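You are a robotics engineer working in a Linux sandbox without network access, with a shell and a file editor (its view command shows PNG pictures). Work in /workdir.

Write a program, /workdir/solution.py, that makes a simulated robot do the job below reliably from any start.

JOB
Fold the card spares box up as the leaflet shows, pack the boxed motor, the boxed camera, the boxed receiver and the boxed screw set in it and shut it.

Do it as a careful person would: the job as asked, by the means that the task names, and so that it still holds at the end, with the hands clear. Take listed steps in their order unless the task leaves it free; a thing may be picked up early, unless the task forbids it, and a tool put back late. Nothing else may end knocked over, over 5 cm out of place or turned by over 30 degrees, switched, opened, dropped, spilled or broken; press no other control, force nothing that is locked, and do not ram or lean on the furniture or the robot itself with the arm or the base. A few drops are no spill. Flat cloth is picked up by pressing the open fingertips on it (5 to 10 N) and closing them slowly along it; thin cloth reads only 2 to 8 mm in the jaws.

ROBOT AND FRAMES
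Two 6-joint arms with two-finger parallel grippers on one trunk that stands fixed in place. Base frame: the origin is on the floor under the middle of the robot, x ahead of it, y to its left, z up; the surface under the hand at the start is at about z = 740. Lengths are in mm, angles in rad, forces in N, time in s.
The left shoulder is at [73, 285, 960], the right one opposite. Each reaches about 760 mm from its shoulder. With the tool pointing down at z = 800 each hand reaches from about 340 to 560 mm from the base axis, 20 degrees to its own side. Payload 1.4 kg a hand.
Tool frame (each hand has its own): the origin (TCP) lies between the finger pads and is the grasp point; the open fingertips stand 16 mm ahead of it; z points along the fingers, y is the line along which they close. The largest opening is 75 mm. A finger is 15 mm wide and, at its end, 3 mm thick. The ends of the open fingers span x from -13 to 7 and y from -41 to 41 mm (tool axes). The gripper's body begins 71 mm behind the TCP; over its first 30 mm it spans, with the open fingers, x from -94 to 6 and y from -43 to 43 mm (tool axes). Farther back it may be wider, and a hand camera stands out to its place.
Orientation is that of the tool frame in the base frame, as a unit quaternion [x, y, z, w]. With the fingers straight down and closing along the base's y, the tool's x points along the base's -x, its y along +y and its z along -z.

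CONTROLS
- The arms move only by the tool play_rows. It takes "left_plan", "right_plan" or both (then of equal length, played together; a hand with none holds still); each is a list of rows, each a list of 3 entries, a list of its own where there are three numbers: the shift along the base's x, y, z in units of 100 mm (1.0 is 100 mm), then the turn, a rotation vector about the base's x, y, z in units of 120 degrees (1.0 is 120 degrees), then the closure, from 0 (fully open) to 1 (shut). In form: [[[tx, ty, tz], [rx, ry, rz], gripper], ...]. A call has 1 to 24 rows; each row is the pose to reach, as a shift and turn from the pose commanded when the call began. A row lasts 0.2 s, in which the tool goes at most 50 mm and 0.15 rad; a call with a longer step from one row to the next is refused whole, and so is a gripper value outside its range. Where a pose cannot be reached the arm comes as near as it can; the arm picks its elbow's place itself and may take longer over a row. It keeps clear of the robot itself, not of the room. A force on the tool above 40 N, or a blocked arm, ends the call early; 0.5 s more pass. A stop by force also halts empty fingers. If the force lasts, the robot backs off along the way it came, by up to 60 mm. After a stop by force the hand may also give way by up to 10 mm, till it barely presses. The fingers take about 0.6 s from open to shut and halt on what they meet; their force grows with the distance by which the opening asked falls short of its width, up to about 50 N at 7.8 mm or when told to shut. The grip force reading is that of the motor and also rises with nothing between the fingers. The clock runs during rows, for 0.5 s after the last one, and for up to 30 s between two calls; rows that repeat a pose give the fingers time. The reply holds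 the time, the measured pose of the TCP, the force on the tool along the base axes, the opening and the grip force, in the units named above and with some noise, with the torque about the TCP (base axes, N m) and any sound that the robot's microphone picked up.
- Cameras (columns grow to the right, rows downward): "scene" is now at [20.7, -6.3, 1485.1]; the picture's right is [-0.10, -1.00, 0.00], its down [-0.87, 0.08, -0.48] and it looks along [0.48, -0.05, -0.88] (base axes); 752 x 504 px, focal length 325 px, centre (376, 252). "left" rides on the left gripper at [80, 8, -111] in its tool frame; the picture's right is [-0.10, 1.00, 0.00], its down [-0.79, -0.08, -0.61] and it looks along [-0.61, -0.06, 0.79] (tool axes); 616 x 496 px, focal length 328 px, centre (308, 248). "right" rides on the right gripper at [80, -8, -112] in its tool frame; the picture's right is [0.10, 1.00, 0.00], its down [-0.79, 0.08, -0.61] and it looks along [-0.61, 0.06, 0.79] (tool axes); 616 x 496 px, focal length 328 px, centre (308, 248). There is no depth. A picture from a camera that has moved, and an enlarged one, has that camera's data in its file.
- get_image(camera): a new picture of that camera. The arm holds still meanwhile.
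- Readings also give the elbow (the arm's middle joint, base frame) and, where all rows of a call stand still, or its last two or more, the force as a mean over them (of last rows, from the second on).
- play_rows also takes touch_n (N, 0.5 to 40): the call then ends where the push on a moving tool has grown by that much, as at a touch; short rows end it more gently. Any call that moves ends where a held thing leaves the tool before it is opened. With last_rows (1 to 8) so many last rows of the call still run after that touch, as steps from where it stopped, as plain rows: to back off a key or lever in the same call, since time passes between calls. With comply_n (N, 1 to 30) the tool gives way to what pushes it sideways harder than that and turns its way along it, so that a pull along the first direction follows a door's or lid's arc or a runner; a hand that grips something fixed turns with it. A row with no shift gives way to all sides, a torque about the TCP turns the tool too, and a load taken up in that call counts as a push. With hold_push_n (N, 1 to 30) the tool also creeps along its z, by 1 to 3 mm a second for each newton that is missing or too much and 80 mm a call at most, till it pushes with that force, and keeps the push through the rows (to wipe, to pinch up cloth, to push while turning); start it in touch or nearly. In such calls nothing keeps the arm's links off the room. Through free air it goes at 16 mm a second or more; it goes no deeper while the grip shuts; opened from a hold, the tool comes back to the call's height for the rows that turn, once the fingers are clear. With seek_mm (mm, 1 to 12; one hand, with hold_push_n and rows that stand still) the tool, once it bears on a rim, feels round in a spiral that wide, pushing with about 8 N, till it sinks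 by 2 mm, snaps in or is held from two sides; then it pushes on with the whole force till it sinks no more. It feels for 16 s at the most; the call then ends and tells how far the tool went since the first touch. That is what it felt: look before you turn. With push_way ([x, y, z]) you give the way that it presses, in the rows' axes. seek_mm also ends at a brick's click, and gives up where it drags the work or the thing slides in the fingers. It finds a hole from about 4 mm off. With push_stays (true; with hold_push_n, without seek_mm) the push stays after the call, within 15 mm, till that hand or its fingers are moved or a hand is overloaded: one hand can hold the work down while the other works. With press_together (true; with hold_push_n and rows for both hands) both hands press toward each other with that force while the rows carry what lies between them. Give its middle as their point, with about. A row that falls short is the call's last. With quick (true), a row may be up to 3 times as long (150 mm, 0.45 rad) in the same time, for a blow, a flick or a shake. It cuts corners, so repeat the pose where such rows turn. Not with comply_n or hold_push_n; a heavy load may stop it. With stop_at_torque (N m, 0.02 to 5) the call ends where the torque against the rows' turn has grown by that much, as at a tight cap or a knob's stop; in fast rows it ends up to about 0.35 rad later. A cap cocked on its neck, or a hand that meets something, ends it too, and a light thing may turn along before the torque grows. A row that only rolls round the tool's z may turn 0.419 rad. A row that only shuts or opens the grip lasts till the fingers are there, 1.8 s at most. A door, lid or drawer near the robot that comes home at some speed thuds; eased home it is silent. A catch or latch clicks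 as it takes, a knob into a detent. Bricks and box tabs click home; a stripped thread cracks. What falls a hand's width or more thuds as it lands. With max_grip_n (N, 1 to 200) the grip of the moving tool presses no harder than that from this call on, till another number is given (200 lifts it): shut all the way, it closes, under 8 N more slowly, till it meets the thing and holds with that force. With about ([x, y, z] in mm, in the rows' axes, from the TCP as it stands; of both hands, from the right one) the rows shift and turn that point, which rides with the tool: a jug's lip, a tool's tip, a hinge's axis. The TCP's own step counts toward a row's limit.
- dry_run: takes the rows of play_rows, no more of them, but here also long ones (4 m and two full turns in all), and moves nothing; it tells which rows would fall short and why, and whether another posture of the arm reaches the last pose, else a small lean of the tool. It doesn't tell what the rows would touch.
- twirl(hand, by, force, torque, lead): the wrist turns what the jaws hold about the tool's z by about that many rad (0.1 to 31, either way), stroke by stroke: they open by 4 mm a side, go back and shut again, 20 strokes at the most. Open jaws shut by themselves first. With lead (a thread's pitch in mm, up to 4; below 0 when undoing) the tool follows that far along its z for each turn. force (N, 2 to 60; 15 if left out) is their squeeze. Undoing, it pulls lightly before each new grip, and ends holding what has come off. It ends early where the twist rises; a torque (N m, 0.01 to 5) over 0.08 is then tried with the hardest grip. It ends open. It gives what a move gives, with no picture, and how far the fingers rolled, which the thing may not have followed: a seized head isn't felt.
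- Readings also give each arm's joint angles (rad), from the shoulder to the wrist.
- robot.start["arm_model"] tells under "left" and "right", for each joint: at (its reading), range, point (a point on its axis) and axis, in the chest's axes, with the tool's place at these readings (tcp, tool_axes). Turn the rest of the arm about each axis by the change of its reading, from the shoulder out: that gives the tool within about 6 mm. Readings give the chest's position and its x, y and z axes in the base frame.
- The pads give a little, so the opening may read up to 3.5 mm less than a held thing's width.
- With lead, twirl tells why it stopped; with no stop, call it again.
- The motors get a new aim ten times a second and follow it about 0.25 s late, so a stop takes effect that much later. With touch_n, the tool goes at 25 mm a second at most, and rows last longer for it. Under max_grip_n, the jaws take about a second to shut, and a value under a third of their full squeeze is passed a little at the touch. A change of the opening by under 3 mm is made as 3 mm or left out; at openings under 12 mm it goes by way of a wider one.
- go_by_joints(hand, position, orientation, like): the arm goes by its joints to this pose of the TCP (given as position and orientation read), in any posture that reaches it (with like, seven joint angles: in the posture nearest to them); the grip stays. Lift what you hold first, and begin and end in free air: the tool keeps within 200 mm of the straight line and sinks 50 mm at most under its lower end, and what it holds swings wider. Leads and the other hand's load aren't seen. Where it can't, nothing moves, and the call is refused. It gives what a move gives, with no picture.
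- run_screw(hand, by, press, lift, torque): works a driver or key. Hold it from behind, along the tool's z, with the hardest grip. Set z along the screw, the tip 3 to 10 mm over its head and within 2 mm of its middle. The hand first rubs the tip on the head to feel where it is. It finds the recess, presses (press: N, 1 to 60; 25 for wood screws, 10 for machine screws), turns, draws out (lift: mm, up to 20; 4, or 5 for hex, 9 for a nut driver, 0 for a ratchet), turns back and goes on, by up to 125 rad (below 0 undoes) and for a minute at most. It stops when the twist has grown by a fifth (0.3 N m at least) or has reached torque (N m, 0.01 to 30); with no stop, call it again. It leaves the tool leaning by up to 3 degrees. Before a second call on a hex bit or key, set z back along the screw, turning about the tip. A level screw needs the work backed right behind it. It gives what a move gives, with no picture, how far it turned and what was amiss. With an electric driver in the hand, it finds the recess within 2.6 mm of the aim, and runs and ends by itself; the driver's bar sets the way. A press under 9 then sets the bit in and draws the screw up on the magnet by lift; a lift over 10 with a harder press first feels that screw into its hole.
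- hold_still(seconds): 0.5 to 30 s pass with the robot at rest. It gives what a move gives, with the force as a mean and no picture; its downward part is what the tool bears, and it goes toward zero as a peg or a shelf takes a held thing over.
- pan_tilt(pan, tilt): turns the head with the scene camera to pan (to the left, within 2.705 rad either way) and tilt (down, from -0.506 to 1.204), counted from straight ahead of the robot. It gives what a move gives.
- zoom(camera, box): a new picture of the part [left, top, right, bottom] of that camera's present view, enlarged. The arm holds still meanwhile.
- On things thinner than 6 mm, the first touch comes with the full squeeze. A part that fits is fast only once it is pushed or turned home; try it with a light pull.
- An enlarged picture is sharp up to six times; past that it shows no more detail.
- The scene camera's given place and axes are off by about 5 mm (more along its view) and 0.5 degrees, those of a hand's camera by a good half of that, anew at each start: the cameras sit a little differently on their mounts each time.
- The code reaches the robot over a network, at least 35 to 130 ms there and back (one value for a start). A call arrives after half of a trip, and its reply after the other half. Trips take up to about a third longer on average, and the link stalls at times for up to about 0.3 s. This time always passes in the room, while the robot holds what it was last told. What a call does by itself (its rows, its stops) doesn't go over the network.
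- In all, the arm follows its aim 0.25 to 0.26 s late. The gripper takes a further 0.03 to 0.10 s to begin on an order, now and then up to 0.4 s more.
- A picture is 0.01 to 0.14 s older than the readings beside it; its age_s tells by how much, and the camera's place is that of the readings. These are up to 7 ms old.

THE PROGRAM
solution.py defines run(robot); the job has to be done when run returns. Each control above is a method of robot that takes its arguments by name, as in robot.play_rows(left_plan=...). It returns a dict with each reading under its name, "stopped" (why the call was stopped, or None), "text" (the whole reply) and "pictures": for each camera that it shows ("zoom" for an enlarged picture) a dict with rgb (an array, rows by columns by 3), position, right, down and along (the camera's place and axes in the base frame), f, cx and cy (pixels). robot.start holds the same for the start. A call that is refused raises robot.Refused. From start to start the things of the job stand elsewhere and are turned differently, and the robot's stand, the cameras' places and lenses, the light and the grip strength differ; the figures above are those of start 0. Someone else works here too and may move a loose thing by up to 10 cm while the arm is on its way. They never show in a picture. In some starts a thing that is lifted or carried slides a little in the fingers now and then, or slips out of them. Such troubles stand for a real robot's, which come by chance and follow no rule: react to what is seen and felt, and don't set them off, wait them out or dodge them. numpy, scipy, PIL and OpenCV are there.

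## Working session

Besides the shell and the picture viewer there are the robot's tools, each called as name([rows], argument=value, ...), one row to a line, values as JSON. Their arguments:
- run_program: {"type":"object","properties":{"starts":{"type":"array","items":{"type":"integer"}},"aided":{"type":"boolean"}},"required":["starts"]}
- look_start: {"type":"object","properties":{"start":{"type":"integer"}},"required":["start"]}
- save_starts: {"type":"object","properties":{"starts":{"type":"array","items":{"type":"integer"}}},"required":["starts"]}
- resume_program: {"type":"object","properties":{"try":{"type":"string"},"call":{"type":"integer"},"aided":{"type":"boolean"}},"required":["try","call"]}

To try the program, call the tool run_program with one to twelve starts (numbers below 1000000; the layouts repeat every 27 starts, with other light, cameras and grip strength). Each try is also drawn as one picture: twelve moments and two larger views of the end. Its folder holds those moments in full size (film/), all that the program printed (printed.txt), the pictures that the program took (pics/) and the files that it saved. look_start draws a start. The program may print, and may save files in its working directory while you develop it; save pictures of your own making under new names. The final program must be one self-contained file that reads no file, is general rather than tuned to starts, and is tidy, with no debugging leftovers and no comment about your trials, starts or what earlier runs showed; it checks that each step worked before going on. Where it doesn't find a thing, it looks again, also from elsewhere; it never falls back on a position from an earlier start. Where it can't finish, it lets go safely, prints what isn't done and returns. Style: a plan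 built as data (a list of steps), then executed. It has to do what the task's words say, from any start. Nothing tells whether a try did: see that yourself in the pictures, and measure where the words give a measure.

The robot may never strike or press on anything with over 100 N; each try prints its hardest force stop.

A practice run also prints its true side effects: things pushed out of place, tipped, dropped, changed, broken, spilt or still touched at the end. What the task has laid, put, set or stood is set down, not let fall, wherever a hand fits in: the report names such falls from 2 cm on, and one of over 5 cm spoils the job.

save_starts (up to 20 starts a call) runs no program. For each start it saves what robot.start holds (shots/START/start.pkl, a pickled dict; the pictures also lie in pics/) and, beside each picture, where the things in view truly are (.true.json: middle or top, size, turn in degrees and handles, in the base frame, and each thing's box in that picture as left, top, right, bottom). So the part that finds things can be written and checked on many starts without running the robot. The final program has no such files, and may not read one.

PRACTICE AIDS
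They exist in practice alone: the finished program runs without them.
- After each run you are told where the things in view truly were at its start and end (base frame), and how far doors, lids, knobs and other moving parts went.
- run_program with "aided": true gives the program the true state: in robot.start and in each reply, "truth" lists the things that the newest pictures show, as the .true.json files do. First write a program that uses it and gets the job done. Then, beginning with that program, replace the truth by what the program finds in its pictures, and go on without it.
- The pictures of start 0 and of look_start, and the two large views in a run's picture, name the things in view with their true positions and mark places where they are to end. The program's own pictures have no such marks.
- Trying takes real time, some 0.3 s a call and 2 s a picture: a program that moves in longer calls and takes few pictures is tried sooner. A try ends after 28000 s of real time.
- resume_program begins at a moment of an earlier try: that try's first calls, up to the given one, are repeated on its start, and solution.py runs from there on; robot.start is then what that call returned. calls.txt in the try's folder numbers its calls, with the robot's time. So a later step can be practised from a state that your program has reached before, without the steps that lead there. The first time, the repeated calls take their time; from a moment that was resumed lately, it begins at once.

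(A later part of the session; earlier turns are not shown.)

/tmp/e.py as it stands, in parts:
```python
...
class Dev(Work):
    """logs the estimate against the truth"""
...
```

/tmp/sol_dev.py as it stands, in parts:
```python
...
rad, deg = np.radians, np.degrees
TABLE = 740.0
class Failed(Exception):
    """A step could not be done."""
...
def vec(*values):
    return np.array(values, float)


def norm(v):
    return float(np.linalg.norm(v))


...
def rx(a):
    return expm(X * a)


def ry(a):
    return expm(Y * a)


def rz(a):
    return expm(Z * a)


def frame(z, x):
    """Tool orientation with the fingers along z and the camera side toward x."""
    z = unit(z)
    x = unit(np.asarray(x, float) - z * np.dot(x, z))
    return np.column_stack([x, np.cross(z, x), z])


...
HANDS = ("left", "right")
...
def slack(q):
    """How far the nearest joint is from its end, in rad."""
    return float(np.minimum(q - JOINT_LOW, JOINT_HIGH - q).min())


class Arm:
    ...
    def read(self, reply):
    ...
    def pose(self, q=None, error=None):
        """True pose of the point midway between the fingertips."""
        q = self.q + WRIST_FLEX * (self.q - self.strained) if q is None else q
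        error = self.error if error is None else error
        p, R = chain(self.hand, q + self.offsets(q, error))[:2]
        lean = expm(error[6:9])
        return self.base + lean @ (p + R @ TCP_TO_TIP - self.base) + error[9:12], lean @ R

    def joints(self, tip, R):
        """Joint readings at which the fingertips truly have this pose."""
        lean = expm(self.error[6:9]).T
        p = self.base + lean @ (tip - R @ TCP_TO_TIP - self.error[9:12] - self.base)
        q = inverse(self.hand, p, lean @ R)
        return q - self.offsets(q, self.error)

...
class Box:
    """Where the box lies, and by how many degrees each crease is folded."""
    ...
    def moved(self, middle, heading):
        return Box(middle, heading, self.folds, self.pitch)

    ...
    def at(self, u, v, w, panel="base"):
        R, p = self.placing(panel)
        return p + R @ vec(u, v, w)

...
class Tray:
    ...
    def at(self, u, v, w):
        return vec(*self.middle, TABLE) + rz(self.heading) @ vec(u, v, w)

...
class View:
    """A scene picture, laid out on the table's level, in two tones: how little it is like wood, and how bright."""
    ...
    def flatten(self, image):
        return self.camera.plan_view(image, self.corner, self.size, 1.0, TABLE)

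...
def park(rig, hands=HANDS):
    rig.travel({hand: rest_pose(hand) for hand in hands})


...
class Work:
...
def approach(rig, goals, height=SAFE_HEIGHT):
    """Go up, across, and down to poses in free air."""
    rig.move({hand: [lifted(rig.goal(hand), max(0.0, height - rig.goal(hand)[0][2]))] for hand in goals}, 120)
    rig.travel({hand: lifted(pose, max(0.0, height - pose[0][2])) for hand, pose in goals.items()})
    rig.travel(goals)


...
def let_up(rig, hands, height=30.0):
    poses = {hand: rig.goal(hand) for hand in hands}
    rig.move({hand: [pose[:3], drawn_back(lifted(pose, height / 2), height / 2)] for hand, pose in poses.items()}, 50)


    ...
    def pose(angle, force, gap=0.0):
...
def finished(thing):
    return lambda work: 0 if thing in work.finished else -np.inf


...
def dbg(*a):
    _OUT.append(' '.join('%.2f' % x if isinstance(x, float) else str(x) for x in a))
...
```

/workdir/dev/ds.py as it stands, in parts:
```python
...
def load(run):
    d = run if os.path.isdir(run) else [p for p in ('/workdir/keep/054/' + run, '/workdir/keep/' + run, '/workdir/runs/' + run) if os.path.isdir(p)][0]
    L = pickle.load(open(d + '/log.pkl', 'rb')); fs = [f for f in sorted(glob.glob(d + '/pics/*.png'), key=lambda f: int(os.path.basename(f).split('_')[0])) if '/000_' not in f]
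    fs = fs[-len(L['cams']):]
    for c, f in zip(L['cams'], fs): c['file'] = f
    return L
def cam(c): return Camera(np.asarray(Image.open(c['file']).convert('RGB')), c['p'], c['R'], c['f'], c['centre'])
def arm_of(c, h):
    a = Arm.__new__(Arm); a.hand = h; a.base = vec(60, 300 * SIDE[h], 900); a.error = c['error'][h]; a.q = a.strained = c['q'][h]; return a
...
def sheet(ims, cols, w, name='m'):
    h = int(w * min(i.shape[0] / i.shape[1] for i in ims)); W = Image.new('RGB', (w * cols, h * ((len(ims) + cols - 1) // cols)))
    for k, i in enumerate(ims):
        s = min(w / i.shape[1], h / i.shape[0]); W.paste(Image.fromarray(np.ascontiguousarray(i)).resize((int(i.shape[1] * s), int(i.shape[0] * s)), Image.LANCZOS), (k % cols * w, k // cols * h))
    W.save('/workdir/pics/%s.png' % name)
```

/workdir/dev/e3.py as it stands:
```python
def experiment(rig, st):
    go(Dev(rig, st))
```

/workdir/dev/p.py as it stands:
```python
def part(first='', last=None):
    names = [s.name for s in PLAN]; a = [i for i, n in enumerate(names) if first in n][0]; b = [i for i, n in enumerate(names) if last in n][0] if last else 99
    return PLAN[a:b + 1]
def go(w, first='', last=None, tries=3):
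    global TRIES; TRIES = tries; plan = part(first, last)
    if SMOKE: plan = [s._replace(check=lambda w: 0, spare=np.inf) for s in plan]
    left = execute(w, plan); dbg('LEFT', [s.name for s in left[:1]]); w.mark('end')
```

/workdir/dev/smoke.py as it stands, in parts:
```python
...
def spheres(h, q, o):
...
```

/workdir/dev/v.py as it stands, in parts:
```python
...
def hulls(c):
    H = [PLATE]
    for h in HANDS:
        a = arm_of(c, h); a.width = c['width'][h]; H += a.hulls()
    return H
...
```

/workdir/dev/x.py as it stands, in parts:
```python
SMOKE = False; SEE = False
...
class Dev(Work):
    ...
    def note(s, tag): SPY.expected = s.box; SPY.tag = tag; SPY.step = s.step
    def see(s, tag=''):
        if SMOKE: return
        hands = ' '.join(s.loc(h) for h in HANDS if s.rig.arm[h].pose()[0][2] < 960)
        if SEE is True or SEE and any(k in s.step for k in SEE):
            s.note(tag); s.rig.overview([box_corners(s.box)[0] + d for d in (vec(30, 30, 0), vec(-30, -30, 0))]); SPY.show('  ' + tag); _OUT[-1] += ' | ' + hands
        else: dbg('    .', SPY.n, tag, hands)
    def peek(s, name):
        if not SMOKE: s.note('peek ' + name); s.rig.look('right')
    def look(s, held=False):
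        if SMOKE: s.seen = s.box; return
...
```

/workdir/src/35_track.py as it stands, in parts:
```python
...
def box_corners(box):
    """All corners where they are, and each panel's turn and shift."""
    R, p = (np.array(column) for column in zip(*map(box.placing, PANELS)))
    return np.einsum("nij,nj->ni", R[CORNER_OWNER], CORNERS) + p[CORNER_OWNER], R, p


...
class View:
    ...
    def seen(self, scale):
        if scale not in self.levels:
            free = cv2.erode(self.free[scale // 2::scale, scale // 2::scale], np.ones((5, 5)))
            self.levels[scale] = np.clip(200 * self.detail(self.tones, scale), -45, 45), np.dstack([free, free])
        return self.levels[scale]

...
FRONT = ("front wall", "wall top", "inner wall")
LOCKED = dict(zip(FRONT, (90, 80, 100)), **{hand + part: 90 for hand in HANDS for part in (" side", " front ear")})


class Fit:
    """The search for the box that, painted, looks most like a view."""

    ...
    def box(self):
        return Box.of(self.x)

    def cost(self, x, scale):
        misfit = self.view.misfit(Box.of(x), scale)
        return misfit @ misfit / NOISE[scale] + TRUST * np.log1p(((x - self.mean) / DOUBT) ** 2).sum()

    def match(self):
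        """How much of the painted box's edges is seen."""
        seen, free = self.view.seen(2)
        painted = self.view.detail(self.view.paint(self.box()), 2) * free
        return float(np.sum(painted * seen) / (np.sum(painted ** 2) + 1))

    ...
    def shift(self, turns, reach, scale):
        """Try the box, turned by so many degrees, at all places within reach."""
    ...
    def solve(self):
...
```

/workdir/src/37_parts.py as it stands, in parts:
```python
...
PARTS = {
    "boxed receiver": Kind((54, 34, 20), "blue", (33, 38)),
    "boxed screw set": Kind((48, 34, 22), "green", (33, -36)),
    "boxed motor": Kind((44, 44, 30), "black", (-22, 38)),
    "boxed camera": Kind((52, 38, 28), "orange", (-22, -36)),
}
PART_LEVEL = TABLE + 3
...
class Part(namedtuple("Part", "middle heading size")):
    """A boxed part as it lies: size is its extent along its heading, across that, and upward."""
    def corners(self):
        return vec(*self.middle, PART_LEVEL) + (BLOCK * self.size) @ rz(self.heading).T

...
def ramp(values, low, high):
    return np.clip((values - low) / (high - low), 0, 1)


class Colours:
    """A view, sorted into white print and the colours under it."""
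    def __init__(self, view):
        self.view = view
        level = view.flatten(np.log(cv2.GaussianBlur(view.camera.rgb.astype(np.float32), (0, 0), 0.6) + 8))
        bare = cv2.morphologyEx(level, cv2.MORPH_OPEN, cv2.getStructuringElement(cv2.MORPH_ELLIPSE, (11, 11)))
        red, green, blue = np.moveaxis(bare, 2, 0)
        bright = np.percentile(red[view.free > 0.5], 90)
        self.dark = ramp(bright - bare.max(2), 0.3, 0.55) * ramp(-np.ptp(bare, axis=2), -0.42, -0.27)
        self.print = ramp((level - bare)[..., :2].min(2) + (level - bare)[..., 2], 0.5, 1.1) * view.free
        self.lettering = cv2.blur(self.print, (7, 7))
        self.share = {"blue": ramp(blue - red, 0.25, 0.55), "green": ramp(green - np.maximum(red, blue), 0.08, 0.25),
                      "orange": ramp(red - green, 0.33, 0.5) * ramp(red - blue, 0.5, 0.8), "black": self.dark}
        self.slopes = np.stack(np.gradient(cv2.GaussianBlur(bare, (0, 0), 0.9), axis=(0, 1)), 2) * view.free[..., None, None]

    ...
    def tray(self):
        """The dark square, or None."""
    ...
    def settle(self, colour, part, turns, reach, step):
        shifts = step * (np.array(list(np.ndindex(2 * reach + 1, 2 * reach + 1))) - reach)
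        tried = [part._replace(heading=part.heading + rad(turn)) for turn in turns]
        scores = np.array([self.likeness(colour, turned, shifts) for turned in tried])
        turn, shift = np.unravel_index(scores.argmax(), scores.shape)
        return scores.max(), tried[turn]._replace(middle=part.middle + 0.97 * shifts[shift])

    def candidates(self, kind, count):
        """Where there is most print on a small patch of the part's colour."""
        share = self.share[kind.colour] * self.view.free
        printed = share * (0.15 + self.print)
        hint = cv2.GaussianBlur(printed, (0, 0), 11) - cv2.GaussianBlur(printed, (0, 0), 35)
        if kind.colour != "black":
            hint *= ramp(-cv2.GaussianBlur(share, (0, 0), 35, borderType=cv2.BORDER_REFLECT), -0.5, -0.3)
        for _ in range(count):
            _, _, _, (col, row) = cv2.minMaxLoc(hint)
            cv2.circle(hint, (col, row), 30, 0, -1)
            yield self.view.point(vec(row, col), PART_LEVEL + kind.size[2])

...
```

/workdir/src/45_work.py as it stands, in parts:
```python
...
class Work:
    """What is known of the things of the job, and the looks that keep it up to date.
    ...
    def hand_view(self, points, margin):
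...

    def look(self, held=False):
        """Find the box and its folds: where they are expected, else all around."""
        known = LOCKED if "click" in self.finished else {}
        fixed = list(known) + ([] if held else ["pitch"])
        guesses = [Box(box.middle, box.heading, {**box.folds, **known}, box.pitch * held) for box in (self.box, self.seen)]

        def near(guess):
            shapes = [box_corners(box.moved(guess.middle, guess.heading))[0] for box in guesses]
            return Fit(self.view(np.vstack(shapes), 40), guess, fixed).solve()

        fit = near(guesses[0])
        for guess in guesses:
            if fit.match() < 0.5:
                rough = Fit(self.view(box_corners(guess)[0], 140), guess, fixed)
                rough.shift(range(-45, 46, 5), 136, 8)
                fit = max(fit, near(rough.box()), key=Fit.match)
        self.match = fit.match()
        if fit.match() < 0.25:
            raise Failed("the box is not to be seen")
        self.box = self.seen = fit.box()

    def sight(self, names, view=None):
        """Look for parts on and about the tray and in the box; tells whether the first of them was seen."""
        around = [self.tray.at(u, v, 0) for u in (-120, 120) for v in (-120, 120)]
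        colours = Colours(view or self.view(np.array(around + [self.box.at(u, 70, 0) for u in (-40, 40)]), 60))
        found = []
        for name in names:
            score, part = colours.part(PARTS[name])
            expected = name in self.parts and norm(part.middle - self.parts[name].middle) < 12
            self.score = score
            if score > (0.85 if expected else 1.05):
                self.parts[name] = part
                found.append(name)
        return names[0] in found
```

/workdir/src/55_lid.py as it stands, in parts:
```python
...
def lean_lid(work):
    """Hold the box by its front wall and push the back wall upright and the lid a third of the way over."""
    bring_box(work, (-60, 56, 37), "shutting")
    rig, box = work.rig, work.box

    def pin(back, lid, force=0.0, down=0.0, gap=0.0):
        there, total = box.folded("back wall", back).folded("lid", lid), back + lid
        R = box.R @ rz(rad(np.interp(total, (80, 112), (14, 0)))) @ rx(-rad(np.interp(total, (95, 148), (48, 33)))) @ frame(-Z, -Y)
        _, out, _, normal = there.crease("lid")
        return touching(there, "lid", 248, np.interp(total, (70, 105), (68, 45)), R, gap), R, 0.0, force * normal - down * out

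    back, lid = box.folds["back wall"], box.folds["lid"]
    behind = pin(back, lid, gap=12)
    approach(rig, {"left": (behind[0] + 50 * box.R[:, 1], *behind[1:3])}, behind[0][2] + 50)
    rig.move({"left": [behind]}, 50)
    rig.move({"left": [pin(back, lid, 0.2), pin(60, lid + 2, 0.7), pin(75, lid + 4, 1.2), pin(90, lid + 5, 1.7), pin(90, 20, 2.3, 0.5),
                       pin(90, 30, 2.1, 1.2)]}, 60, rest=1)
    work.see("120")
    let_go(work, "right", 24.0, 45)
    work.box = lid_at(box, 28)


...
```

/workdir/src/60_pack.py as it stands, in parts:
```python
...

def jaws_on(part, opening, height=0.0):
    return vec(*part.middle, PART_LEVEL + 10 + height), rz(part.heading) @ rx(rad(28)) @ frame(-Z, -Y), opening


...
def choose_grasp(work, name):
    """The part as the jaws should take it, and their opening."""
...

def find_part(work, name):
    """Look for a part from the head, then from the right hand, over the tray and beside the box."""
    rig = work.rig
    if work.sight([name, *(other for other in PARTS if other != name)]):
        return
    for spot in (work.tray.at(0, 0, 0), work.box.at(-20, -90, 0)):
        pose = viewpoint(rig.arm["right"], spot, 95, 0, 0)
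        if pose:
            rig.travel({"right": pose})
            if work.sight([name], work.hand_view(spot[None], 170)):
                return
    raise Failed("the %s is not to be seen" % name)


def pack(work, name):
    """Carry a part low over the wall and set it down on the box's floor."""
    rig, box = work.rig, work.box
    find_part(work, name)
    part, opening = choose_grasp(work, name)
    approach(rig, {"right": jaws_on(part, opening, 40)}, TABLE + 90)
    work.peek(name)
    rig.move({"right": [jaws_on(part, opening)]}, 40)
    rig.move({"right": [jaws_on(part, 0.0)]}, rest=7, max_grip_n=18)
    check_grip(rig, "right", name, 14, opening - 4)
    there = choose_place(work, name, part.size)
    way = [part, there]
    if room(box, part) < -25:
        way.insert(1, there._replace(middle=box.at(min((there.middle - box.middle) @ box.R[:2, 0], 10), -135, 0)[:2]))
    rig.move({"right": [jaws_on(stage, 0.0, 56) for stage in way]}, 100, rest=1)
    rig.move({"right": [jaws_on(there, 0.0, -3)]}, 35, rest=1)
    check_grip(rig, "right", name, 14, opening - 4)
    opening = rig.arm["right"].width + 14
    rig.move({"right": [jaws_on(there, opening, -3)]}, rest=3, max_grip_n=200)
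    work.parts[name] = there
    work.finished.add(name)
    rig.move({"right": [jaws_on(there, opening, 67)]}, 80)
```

View /workdir/pics/m.png

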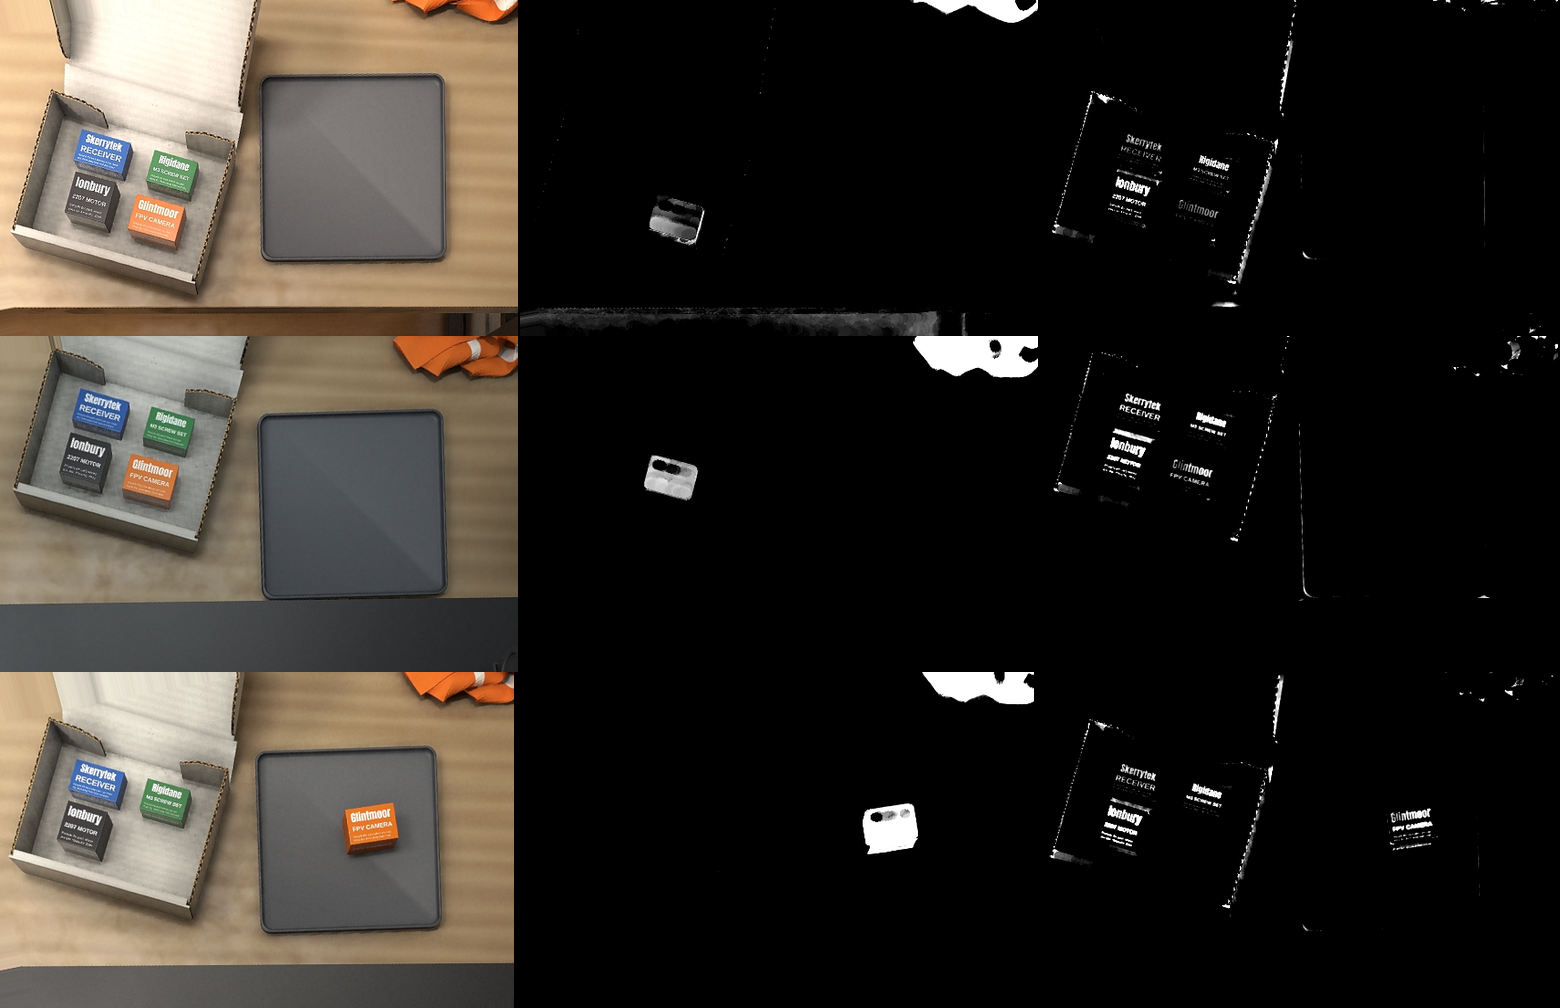

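```bash
cd /workdir; python3 - <<'E'
p='src/37_parts.py'; s=open(p).read()
s=s.replace('ramp(red - green, 0.33, 0.5) * ramp(red - blue, 0.5, 0.8)','ramp(red - green, 0.27, 0.42) * ramp(red - blue, 0.45, 0.72)')
s=s.replace('cv2.circle(hint, (col, row), 30, 0, -1)','cv2.circle(hint, (col, row), 48, -1, -1)')
open(p,'w').write(s)
p='src/45_work.py'; s=open(p).read()
old=s[s.index("    def look(self"):]
new='''    def look(self, held=False):
        """Find the box and its folds: where they are expected, else all around."""
        known = {**(LOCKED if "click" in self.finished else {}), **(EARS_IN if "closing" in self.finished else {})}
        fixed = list(known) + ([] if held else ["pitch"])
        guesses = [Box(box.middle, box.heading, {**box.folds, **known}, box.pitch * held) for box in (self.box, self.seen)]
        others = SPRUNG if "closing" in self.finished else []

        def near(guess):
            view = self.view(np.vstack([box_corners(box.moved(guess.middle, guess.heading))[0] for box in guesses]), 40)
            starts = [guess] + [Box(guess.middle, guess.heading, {**guess.folds, **folds}, guess.pitch) for folds in others]
            fits = [Fit(view, start, fixed).solve() for start in starts]
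            return min(fits, key=lambda fit: fit.cost(fit.x, 2) - 40 * (fit is fits[0]))

        fit = near(guesses[0])
        for guess in guesses:
            if fit.match() < 0.5:
                rough = Fit(self.view(box_corners(guess)[0], 140), guess, fixed)
                rough.shift(range(-45, 46, 5), 136, 8)
                fit = max(fit, near(rough.box()), key=Fit.match)
        self.match = fit.match()
        if fit.match() < 0.25:
            raise Failed("the box is not to be seen")
        self.box = self.seen = fit.box()

    def sight(self, names, view=None):
        """Look for parts on and about the tray and in the box; tells whether the first of them was seen."""
        around = [self.tray.at(u, v, 0) for u in (-120, 120) for v in (-120, 120)]
        colours = Colours(view or self.view(np.array(around + [self.box.at(u, 70, 0) for u in (-40, 40)]), 60))
        found = []
        for name in names:
            score, part = colours.part(PARTS[name], self.parts.get(name))
            self.score = score
            if score > (0.72 if view else 0.98):
                self.parts[name] = part
                found.append(name)
        return names[0] in found
'''
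s=s.replace(old,new); open(p,'w').write(s)
p='src/35_track.py'; s=open(p).read()
s=s.replace('''for part in (" side", " front ear")})
''','''for part in (" side", " front ear")})
EARS_IN = {hand + " back ear": 90 for hand in HANDS}
# How back wall, lid and tuck may stand after the lid has been bent over and has sprung back.
SPRUNG = [dict(zip(("back wall", "lid", "tuck"), folds)) for folds in ((44, 2, 55), (48, 28, 55), (50, 50, 45), (88, 60, 55))]
''')
open(p,'w').write(s)
E
export OMP_NUM_THREADS=1 OPENBLAS_NUM_THREADS=1; timeout 570 python3 dev/w2.py 062/; timeout 200 python3 dev/w2.py 062/ peek
```

```text
272.0464897155762 1.3142265170178515
boxed receiver 47 score [1.14, 1.15, 1.31] med [-0.2 -0.4  0.1] 95% [1.5 1.2 2.2] absent [0.6, 0.6, 0.6, 0.64]
boxed screw set 47 score [1.31, 1.32, 1.38] med [-0.2 -0.5  0.1] 95% [1.7 1.8 1.3] absent [0.58, 0.58, 0.58, 0.58]
boxed motor 47 score [1.25, 1.27, 1.39] med [-0.7 -0.4 -0.2] 95% [1.9 2.  2.1] absent [0.9, 0.9, 0.91, 0.92]
boxed camera 47 score [0.99, 1.05, 1.42] med [-0.5 -1.3 -0.2] 95% [2.  2.2 2.2] absent [0.58, 0.58, 0.68, 0.82]
/062_start1 404 sight boxed motor 1.26 [-5.9  1.1 -1.6] True
51.8907516002655 1.2064756063314586
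boxed receiver 8 score [0.78, 0.8, 0.85] med [-2.   0.6  1.1] 95% [4.1 2.1 2.2] absent [0.34, 0.35, 0.37, 0.41]
boxed screw set 9 score [0.87, 0.87, 0.89] med [-1.5  1.6 -0.2] 95% [3.8 3.2 2.2] absent [0.43, 0.44, 0.45, 0.46]
boxed motor 10 score [0.87, 0.88, 0.98] med [-3.  -2.1  0.7] 95% [ 6.8 26.9  3.9] absent [0.63, 0.63, 0.66, 0.76]
boxed camera 12 score [0.3, 0.31, 0.85] med [ -0.1 -12.6   2.6] 95% [247.7 381.5  49.2] absent [0.48, 0.54, 0.55, 0.83]
062_start11 408 peek boxed motor boxed motor 1.00 [ -3.8 -44.1   2.1] True
062_start11 436 peek boxed camera boxed camera 0.32 [ 154.9 -430.5   19.1] True
062_start11 447 peek boxed camera boxed camera 0.69 [ 140.8 -315.4  -74.9] True
/062_start4 395 peek boxed camera boxed camera 0.78 [  0.7 -31.3   3.8] False
/062_start4 409 peek boxed camera boxed camera 0.45 [ 245.4 -339.7    8.8] True
/062_start4 420 peek boxed camera boxed camera 0.30 [ 250.6 -341.4    5.8] True
/062_start5 395 peek boxed camera boxed camera 0.71 [ -0.  -24.5 -28.2] True
/062_start9 357 peek boxed receiver boxed receiver 0.97 [-5.   0.1  1.7] True
/062_start9 371 peek boxed screw set boxed screw set 0.88 [-5.1  2.3 -0.3] True
/062_start9 388 peek boxed motor boxed motor 0.98 [-6.8 -5.5  0.7] True
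/062_start9 408 peek boxed motor boxed motor 0.90 [-5.9 -5.8 -4.3] True
/062_start9 428 peek boxed motor boxed motor 0.98 [-6.9 -5.5  0.7] True
```

```bash
cd /workdir; sed -i 's/(0.72 if view else 0.98)/(0.75 if view else 0.96)/' src/45_work.py; cat > /tmp/a.py <<'E'
exec(open('/workdir/dev/v.py').read())
ims=[]
for d in sorted(glob.glob('/workdir/keep/062/*')):
    L=load(d); st=[v['extra'] for v in L['states'].values()][-1]
    mine=lambda p: st['pivot']+st['off']+rz(st['turn'])[:2,:2]@(vec(*p[:2])-st['pivot'])
    for c in L['cams']:
        if not (c['tag'].startswith('peek') and c['kind']!='scene'): continue
        name=c['tag'][5:]; a=arm_of(c,'right'); a.width=c['width']['right']; T=c['T'][name]; l,w,h=PARTS[name].size
        if norm(a.pose()[0][:2]-mine(T['centre']))>100: continue
        v=View(cam(c),vec(*a.pose()[0][:2],TABLE)[None],130,a.hulls()[:1]); K=Colours(v)
        p=Part(mine(T['centre']),rad(T['yaw']+90)+st['turn'],(w,l,h))
        s,q=K.settle(PARTS[name].colour,p,range(-6,7,2),4,1.5)
        o=[max(K.settle(PARTS[name].colour,p._replace(middle=p.middle+r*vec(np.cos(t),np.sin(t))),range(-6,7,2),4,1.5)[0] for t in np.arange(6)) for r in (20,35,60)]
        print(d[-7:],name[6:9],'%.2f'%s,(q.middle-p.middle).round(0),' '.join('%.2f'%x for x in o),'off %.0f'%norm(a.pose()[0][:2]-p.middle))
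        if d.endswith(('t4','t5')): ims.append(v.flatten(cam(c).rgb)[::-1,::-1])
sheet(ims,4,400)
E
python3 /tmp/a.py | paste - - 
```

```text
_start1 rec 0.77 [-1.  0.] 0.54 0.35 0.31 off 1	_start1 scr 0.88 [-1.  1.] 0.77 0.55 0.38 off 2
_start1 scr 0.86 [-1.  3.] 0.75 0.46 0.34 off 2	_start1 mot 0.98 [-3. -1.] 0.74 0.74 0.58 off 1
_start1 cam 0.91 [0. 0.] 0.73 0.56 0.24 off 1	start11 rec 1.00 [-3.  1.] 0.69 0.38 0.41 off 1
start11 scr 1.03 [-1.  3.] 0.84 0.61 0.38 off 2	start11 mot 0.91 [-4.  0.] 0.68 0.69 0.49 off 1
start11 cam 0.93 [-4.  3.] 0.76 0.59 0.35 off 2	start12 rec 0.83 [0. 0.] 0.76 0.59 0.44 off 2
start12 scr 0.93 [ 0. -1.] 0.89 0.75 0.38 off 1	start12 mot 0.86 [-1. -1.] 0.79 0.72 0.57 off 2
start12 cam 0.92 [1. 0.] 0.85 0.78 0.40 off 1	_start3 rec 1.07 [-3.  3.] 0.64 0.51 0.42 off 2
_start3 scr 1.04 [-1.  3.] 0.84 0.60 0.42 off 1	_start3 mot 1.10 [-4.  0.] 0.89 0.85 0.66 off 3
_start3 cam 1.01 [-3.  1.] 0.81 0.62 0.26 off 1	start34 rec 0.97 [-1. -1.] 0.69 0.63 0.35 off 1
start34 scr 0.98 [-1. -3.] 0.80 0.60 0.49 off 3	start34 mot 0.97 [-1. -1.] 0.83 0.77 0.61 off 0
start34 cam 0.95 [-3.  0.] 0.81 0.67 0.43 off 2	_start4 rec 0.84 [-1. -1.] 0.62 0.46 0.32 off 2
_start4 scr 0.86 [0. 0.] 0.79 0.60 0.39 off 1	_start4 mot 1.01 [-1.  0.] 0.87 0.84 0.70 off 1
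_start4 cam 0.74 [-1.  1.] 0.74 0.60 0.29 off 2	_start5 rec 0.84 [-1.  1.] 0.64 0.42 0.37 off 3
_start5 scr 0.88 [0. 1.] 0.79 0.66 0.38 off 2	_start5 mot 1.01 [-1. -1.] 0.78 0.74 0.62 off 1
_start5 cam 0.77 [-3. -1.] 0.61 0.45 0.24 off 53	_start5 cam 0.93 [0. 0.] 0.87 0.64 0.30 off 2
_start9 rec 0.96 [-6.  1.] 0.80 0.35 0.33 off 2	_start9 scr 0.87 [-6.  1.] 0.63 0.31 0.32 off 2
_start9 mot 0.86 [-6. -6.] 0.77 0.72 0.70 off 2	_start9 mot 0.84 [-6. -6.] 0.77 0.73 0.69 off 2
_start9 mot 0.84 [-6. -6.] 0.77 0.72 0.70 off 3	
```

View /workdir/pics/m.png

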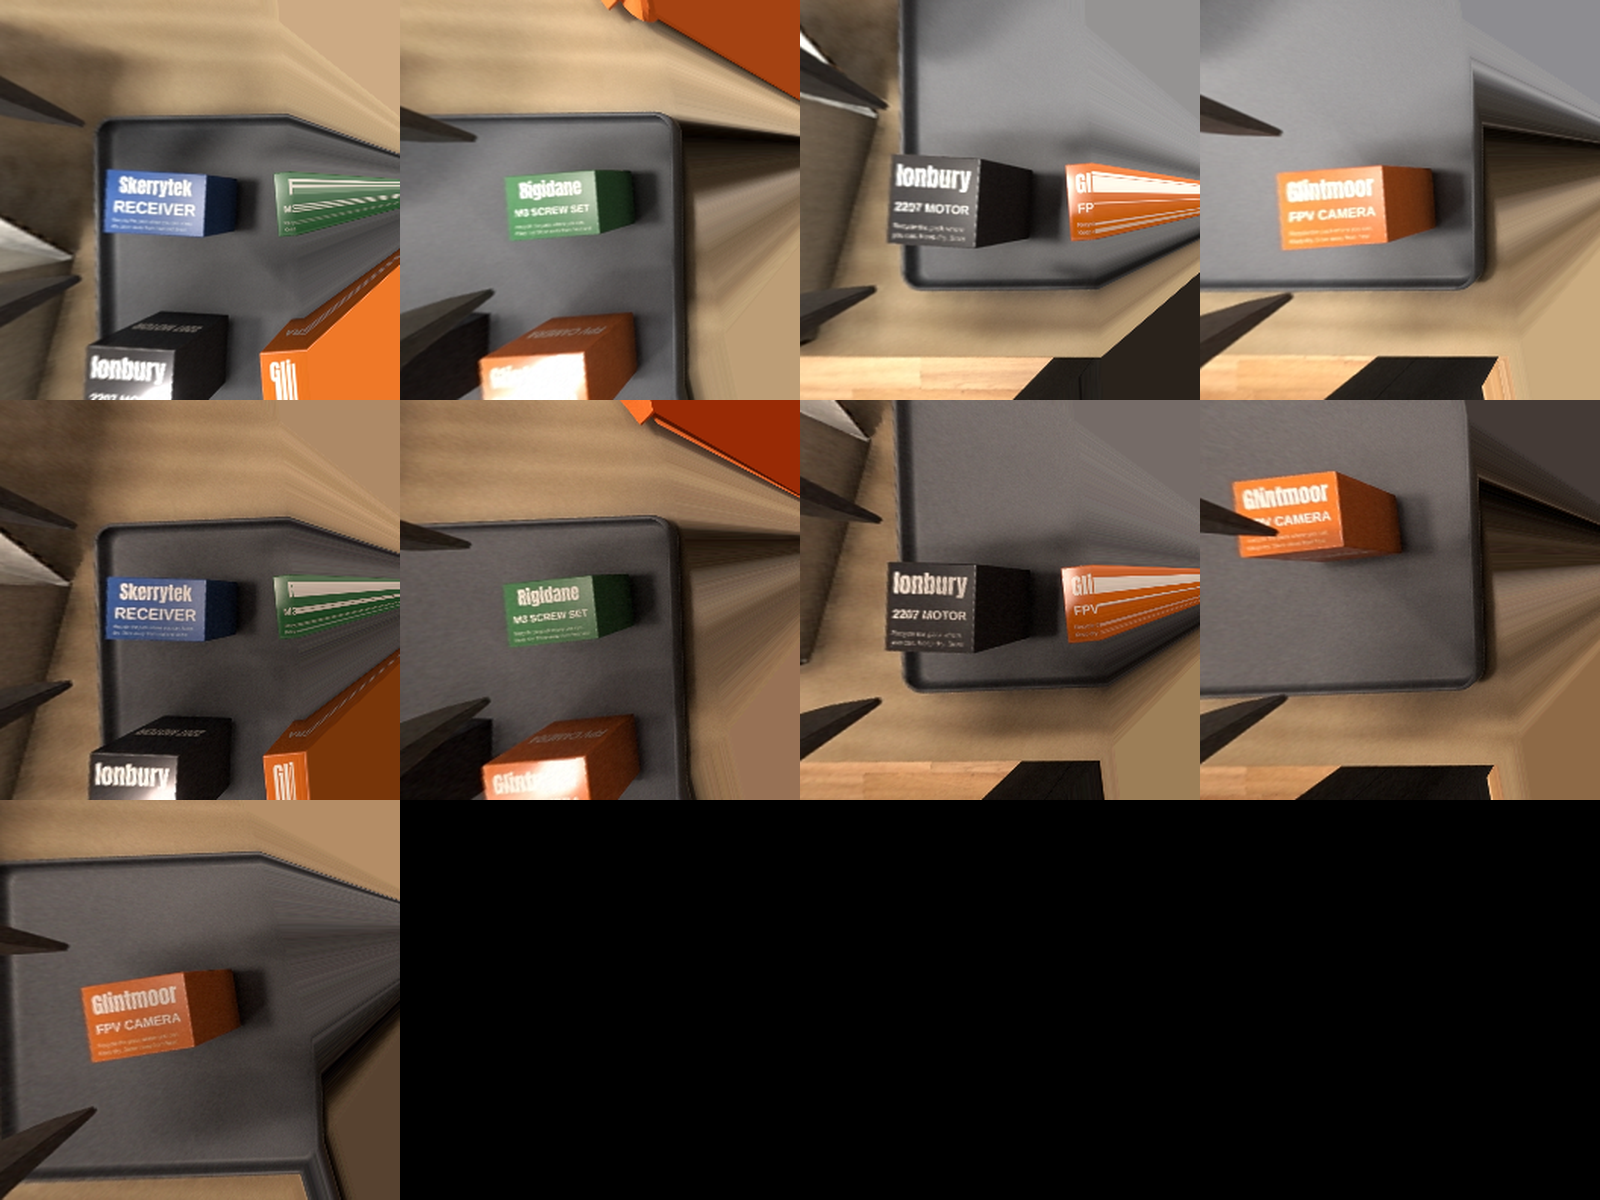

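```bash
cd /workdir; cat > /tmp/a.py <<'E'
exec(open('/workdir/dev/v.py').read())
import json
nm = lambda i,n: ['upper', 'elbow', 'elbow', 'fa4', 'fa3', 'fa2', 'fa1', 'pitchlink', 'motor', 'wrist', 'stalk', 'stalk', 'cam', 'cyl', 'cyl'][n - 1 - i] if n - 1 - i < 15 else 'body' if n - 1 - i < 65 else 'finger'
def plate(q,o):
    c=spheres('right',q,o)[:-3]; d=np.hypot(np.maximum(c[:, 0] - 147, 0), np.maximum(c[:, 2] - 893, 0)) - c[:, 3] - 14 * (c[:, 3] > 0) - 4 * (c[:, 3] == 0)
    return d.min(), nm(int(d.argmin()),len(c)+3)
P=[]
for i in range(27):
    T={}
    for f in glob.glob('/workdir/shots/%d/pics/*.true.json' % i):
        for a in json.load(open(f))['things']: T[a['name']] = a
    for k in PARTS: P.append((T[k]['centre'][0],i,k,T[k]['centre'][1],T[k]['yaw']+90))
for p in sorted(P)[:8]: print(p)
print(sorted(P)[-1])
L=load('/workdir/keep/062/062_start9'); c=[c for c in L['cams'] if c['tag']=='peek boxed motor'][0]; a=arm_of(c,'right'); print(a.error[9:12], a.pose()[0], c['T']['boxed motor']['centre'], c['T']['boxed motor']['yaw'])
for x in (190,215,240):
  for hd in (-15,0,15,30,45,60):
    out=[]
    for lean,tilt in ((28,0),(15,0),(28,8),(28,16),(15,12)):
        R=rz(rad(hd))@ry(rad(tilt))@rx(rad(lean))@frame(-Z,-Y); r=[]
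        for h in (0,56):
            q=a.joints(vec(x,-100,753+h),R); r.append((*plate(q,68),deg(slack(q))))
        m=min(r); out.append('%4.0f %-6s s%2.0f'%(m[0],m[1][:6],min(t[2] for t in r)))
    print(x,hd,' | '.join(out))
E
python3 /tmp/a.py
```

```text
(214.0, 20, 'boxed motor', -157.0, 2.0)
(215.0, 9, 'boxed camera', -224.0, -3.0)
(224.0, 10, 'boxed camera', -135.0, -4.0)
(224.0, 20, 'boxed camera', -247.0, 10.0)
(225.0, 9, 'boxed motor', -135.0, -10.0)
(236.0, 10, 'boxed motor', -46.0, -12.0)
(243.0, 11, 'boxed motor', -161.0, -3.0)
(244.0, 11, 'boxed camera', -251.0, 4.0)
(492.0, 2, 'boxed screw set', -202.0, 8.0)
[ 24.2 -11.2  -2.3] [ 219.4 -142.8  817. ] [225.0, -135.0, 759.0] -100.0
190 -15  -20 cam    s14 |  -17 cam    s28 |   -8 cam    s17 |   -2 finger s20 |   -4 finger s32
190 0  -13 cyl    s16 |  -14 cyl    s28 |   -4 finger s21 |    5 finger s27 |   -1 finger s35
190 15   -7 cyl    s20 |  -17 cyl    s29 |   -4 finger s27 |    2 finger s34 |   -4 finger s39
190 30   -4 finger s24 |  -19 cyl    s30 |   -4 finger s32 |   -4 finger s40 |   -4 finger s42
190 45   -4 finger s29 |  -21 cyl    s32 |   -4 finger s32 |   -4 finger s32 |   -4 finger s41
190 60   -4 finger s16 |  -23 cyl    s28 |   -4 finger s17 |   -4 finger s18 |   -9 cyl    s27
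215 -15   -2 body   s18 |    2 body   s31 |   12 body   s21 |   25 finger s25 |   23 finger s36
215 0    6 body   s20 |    4 body   s31 |   23 finger s26 |   31 finger s32 |   26 finger s39
215 15   -3 finger s24 |   -4 finger s32 |   13 finger s31 |   28 finger s39 |   11 finger s43
215 30   -4 finger s29 |   -4 finger s34 |    4 finger s37 |   17 finger s42 |   -4 finger s46
215 45   -4 finger s28 |   -4 finger s35 |   -1 finger s28 |    9 finger s27 |   -4 finger s36
215 60   -4 finger s11 |   -4 finger s22 |   -2 finger s13 |    4 finger s14 |   -4 finger s23
240 -15   24 body   s21 |   29 body   s34 |   38 body   s25 |   51 finger s30 |   50 finger s40
240 0   32 body   s24 |   31 body   s35 |   49 finger s30 |   57 finger s37 |   52 finger s44
240 15   24 finger s28 |   17 body   s36 |   39 finger s36 |   53 finger s44 |   37 finger s47
240 30   17 finger s34 |    5 finger s37 |   30 finger s39 |   43 finger s38 |   22 finger s46
240 45   15 finger s23 |   -2 finger s33 |   25 finger s24 |   35 finger s24 |   11 finger s32
240 60   17 finger s 7 |   -3 finger s18 |   23 finger s 9 |   30 finger s11 |    5 finger s19
```

```bash
cd /workdir; python3 - <<'E'
p='src/60_pack.py'; s=open(p).read()
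s=s.replace('''def jaws_on(part, opening, height=0.0):
    return vec(*part.middle, PART_LEVEL + 10 + height), rz(part.heading) @ rx(rad(28)) @ frame(-Z, -Y), opening
''','''def jaws_on(work, part, opening, height=0.0):
    """The right hand's pose on a part; close to the robot's body it leans away from that."""
    away = np.clip(0.45 * (228 - part.middle[0] + work.rig.arm["right"].error[9]), 0, 18)
    R = ry(rad(away)) @ rz(part.heading) @ rx(rad(28)) @ frame(-Z, -Y)
    return vec(*part.middle, PART_LEVEL + 10 + 0.2 * away + height), R, opening
''')
s=s.replace('jaws_on(part,','jaws_on(work, part,').replace('jaws_on(stage,','jaws_on(work, stage,').replace('jaws_on(there,','jaws_on(work, there,')
s=s.replace('''    find_part(work, name)
    part, opening = choose_grasp(work, name)
    approach(rig, {"right": jaws_on(work, part, opening, 40)}, TABLE + 90)
    work.peek(name)
''','''    for first in (True, False):
        find_part(work, name)
        part, opening = choose_grasp(work, name)
        approach(rig, {"right": jaws_on(work, part, opening, 40)}, TABLE + 90)
        if not first or work.still_there(name):
            break
        let_up(rig, ["right"], 60)
        park(rig, ["right"])
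''')
open(p,'w').write(s)
p='src/45_work.py'; s=open(p).read()
s+='''
    def still_there(self, name):
        """Whether the right hand's camera sees a part where it is thought to be."""
        last = self.parts[name]
        _, part = Colours(self.hand_view(last.corners(), 100)).part(PARTS[name], last)
        return norm(part.middle - last.middle) < 12
'''
open(p,'w').write(s)
p='src/55_lid.py'; s=open(p).read()
s=s.replace('''    work.see("120")
''','''    work.finished.add("closing")
    work.see("120")
''')
open(p,'w').write(s)
p='dev/x.py'; s=open(p).read()
s=s.replace('''    def peek(s, name):
        if not SMOKE: s.note('peek ' + name); s.rig.look('right')
''','''    def still_there(s, name):
        if SMOKE: return True
        s.note('peek ' + name); ok = Work.still_there(s, name)
        if not ok: dbg('   MOVED?', name, 'true shift', s.mine(SPY.T[name]['centre']) - s.parts[name].middle if s.off is not None else '')
        return ok
''')
open(p,'w').write(s)
E
grep -n "jaws_on" src/*.py | wc -l; LAY="$(seq -s ' ' 0 26)" dev/go dev/e3.py
```

```text
9
lag right fold_side:left side:one side up 8:-136 21:-135 19:-135 13:-135 10:-135 3:-135 (27) turn 22 j1 9
limit left j3 fold_side:right side:folding 1:-6 0:-3 24:-1 25:-0 17:-0 11:0 (19) [355. -25. 877.]
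plate right aim fold_ear:right front ear 14:0 5:4 19:4 13:4 3:4 22:4 (17) body
lag right raise_front 21:-137 10:-137 8:-137 5:-136 19:-136 13:-136 (27) turn 21 j3 8
lag right roll_front 21:-137 8:-137 10:-137 5:-136 19:-136 13:-136 (27) turn 22 j3 9
lag left roll_front 0:-105 11:-104 23:-99 17:-98 2:-97 24:-97 (8) turn 23 j3 12
plate right aim raise_lid:first raise 14:-5 5:-1 19:-1 13:-1 3:-1 22:-1 (18) wrist
plate right aim fold_flap:right wing 14:-2 9:0 0:1 25:1 3:1 12:1 (19) pitchlink
hands fold_flap:right wing 7:1 1:3 10:3 20:3 2:4 18:5 (27) cam/motor
plate right aim raise_lid:second raise 14:-2 5:2 19:2 13:2 3:2 22:2 (18) wrist
hands shut_lid 7:14 10:14 2:14 23:14 8:14 1:14 (27) finger/body
hands aim shut_lid 10:1 7:1 18:1 9:2 23:2 1:2 (27) finger/finger
hands aim press_home 14:9 0:9 8:9 11:10 2:13 6:13 (21) finger/finger
lag right press_home 9:-132 8:-128 21:-128 5:-125 19:-125 18:-125 (27) turn 25 j3 12
limit left j2 fold_ear:left back ear 9:-11 20:-11 1:-10 (3) [522. 179. 871.]
hands fold_ear:left back ear 9:12 17:12 14:12 18:12 12:12 25:12 (23) finger/body
limit left j2 fold_ear:right back ear 20:-11 1:-10 9:-3 (3) [497. 112. 875.]
hands fold_flap:left wing 20:9 1:9 9:12 (3) elbow/motor
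hands aim fold_flap:left wing 9:7 1:13 20:14 (3) elbow/motor
plate right aim shut_lid 14:-9 5:-1 19:-1 13:-1 3:-0 22:-0 (18) cam
hands aim fold_ear:left back ear 14:10 9:11 2:15 8:16 (4) body/body
lag right firm_ear 21:-120 8:-120 5:-115 19:-115 13:-114 3:-113 (22) turn 19 j1 8
parts left fold_side:right side:folding 8:3 3:4 4:4 19:5 16:6 26:7 (8) 
lag right fold_ear:left front ear 21:-110 8:-109 5:-105 19:-105 13:-104 3:-103 (18) turn 16 j1 7
limit right j3 lay_blank 7:1 (1) [403.  -2. 876.]
limit right j2 fold_ear:left back ear 7:-10 10:-10 8:1 (3) [481.  36. 870.]
limit right j2 fold_ear:right back ear 7:-10 (1) [491. -16. 871.]
limit right j2 firm_ear 7:-10 10:-10 8:-2 (3) [492.  -3. 871.]
lag right fold_ear:left back ear 21:-100 8:-99 (2) turn 14 j1 6
tub left raise_front 9:14 10:17 20:17 (3) motor
hands aim roll_front 9:12 (1) body/finger
limit right j2 fold_ear:left front ear 10:-3 (1) [416. 113. 868.]
tub left raise_lid:first raise 22:10 10:13 21:14 19:17 (4) motor
plate left aim fold_side:right side:folding 11:-17 12:0 (2) cam
limit left j3 fold_ear:left back ear 21:-3 20:-2 (2) [512. 275. 874.]
limit left j2 firm_ear 20:2 (1) [512. 142. 874.]
limit left j3 fold_ear:right back ear 21:1 (1) [496. 215. 875.]
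smoke done 379 calls 3970 rows
```

```bash
cd /workdir; cat > dev/e3.py <<'E'
SEE = ['shut']
def experiment(rig, st):
    w = Dev(rig, st)
    if go(w, '', 'boxed camera') and go(w, 'shut', 'shut', 1): go(w, 'press')
E
sed -i "s/w.mark('end')$/w.mark('end'); return not left/" dev/p.py; tail -3 dev/p.py; LAY="6" dev/go dev/e3.py | tail -1
```

```text
    global TRIES; TRIES = tries; plan = part(first, last)
    if SMOKE: plan = [s._replace(check=lambda w: 0, spare=np.inf) for s in plan]
    left = execute(w, plan); dbg('LEFT', [s.name for s in left[:1]]); w.mark('end'); return not left
smoke done 379 calls 3978 rows
```

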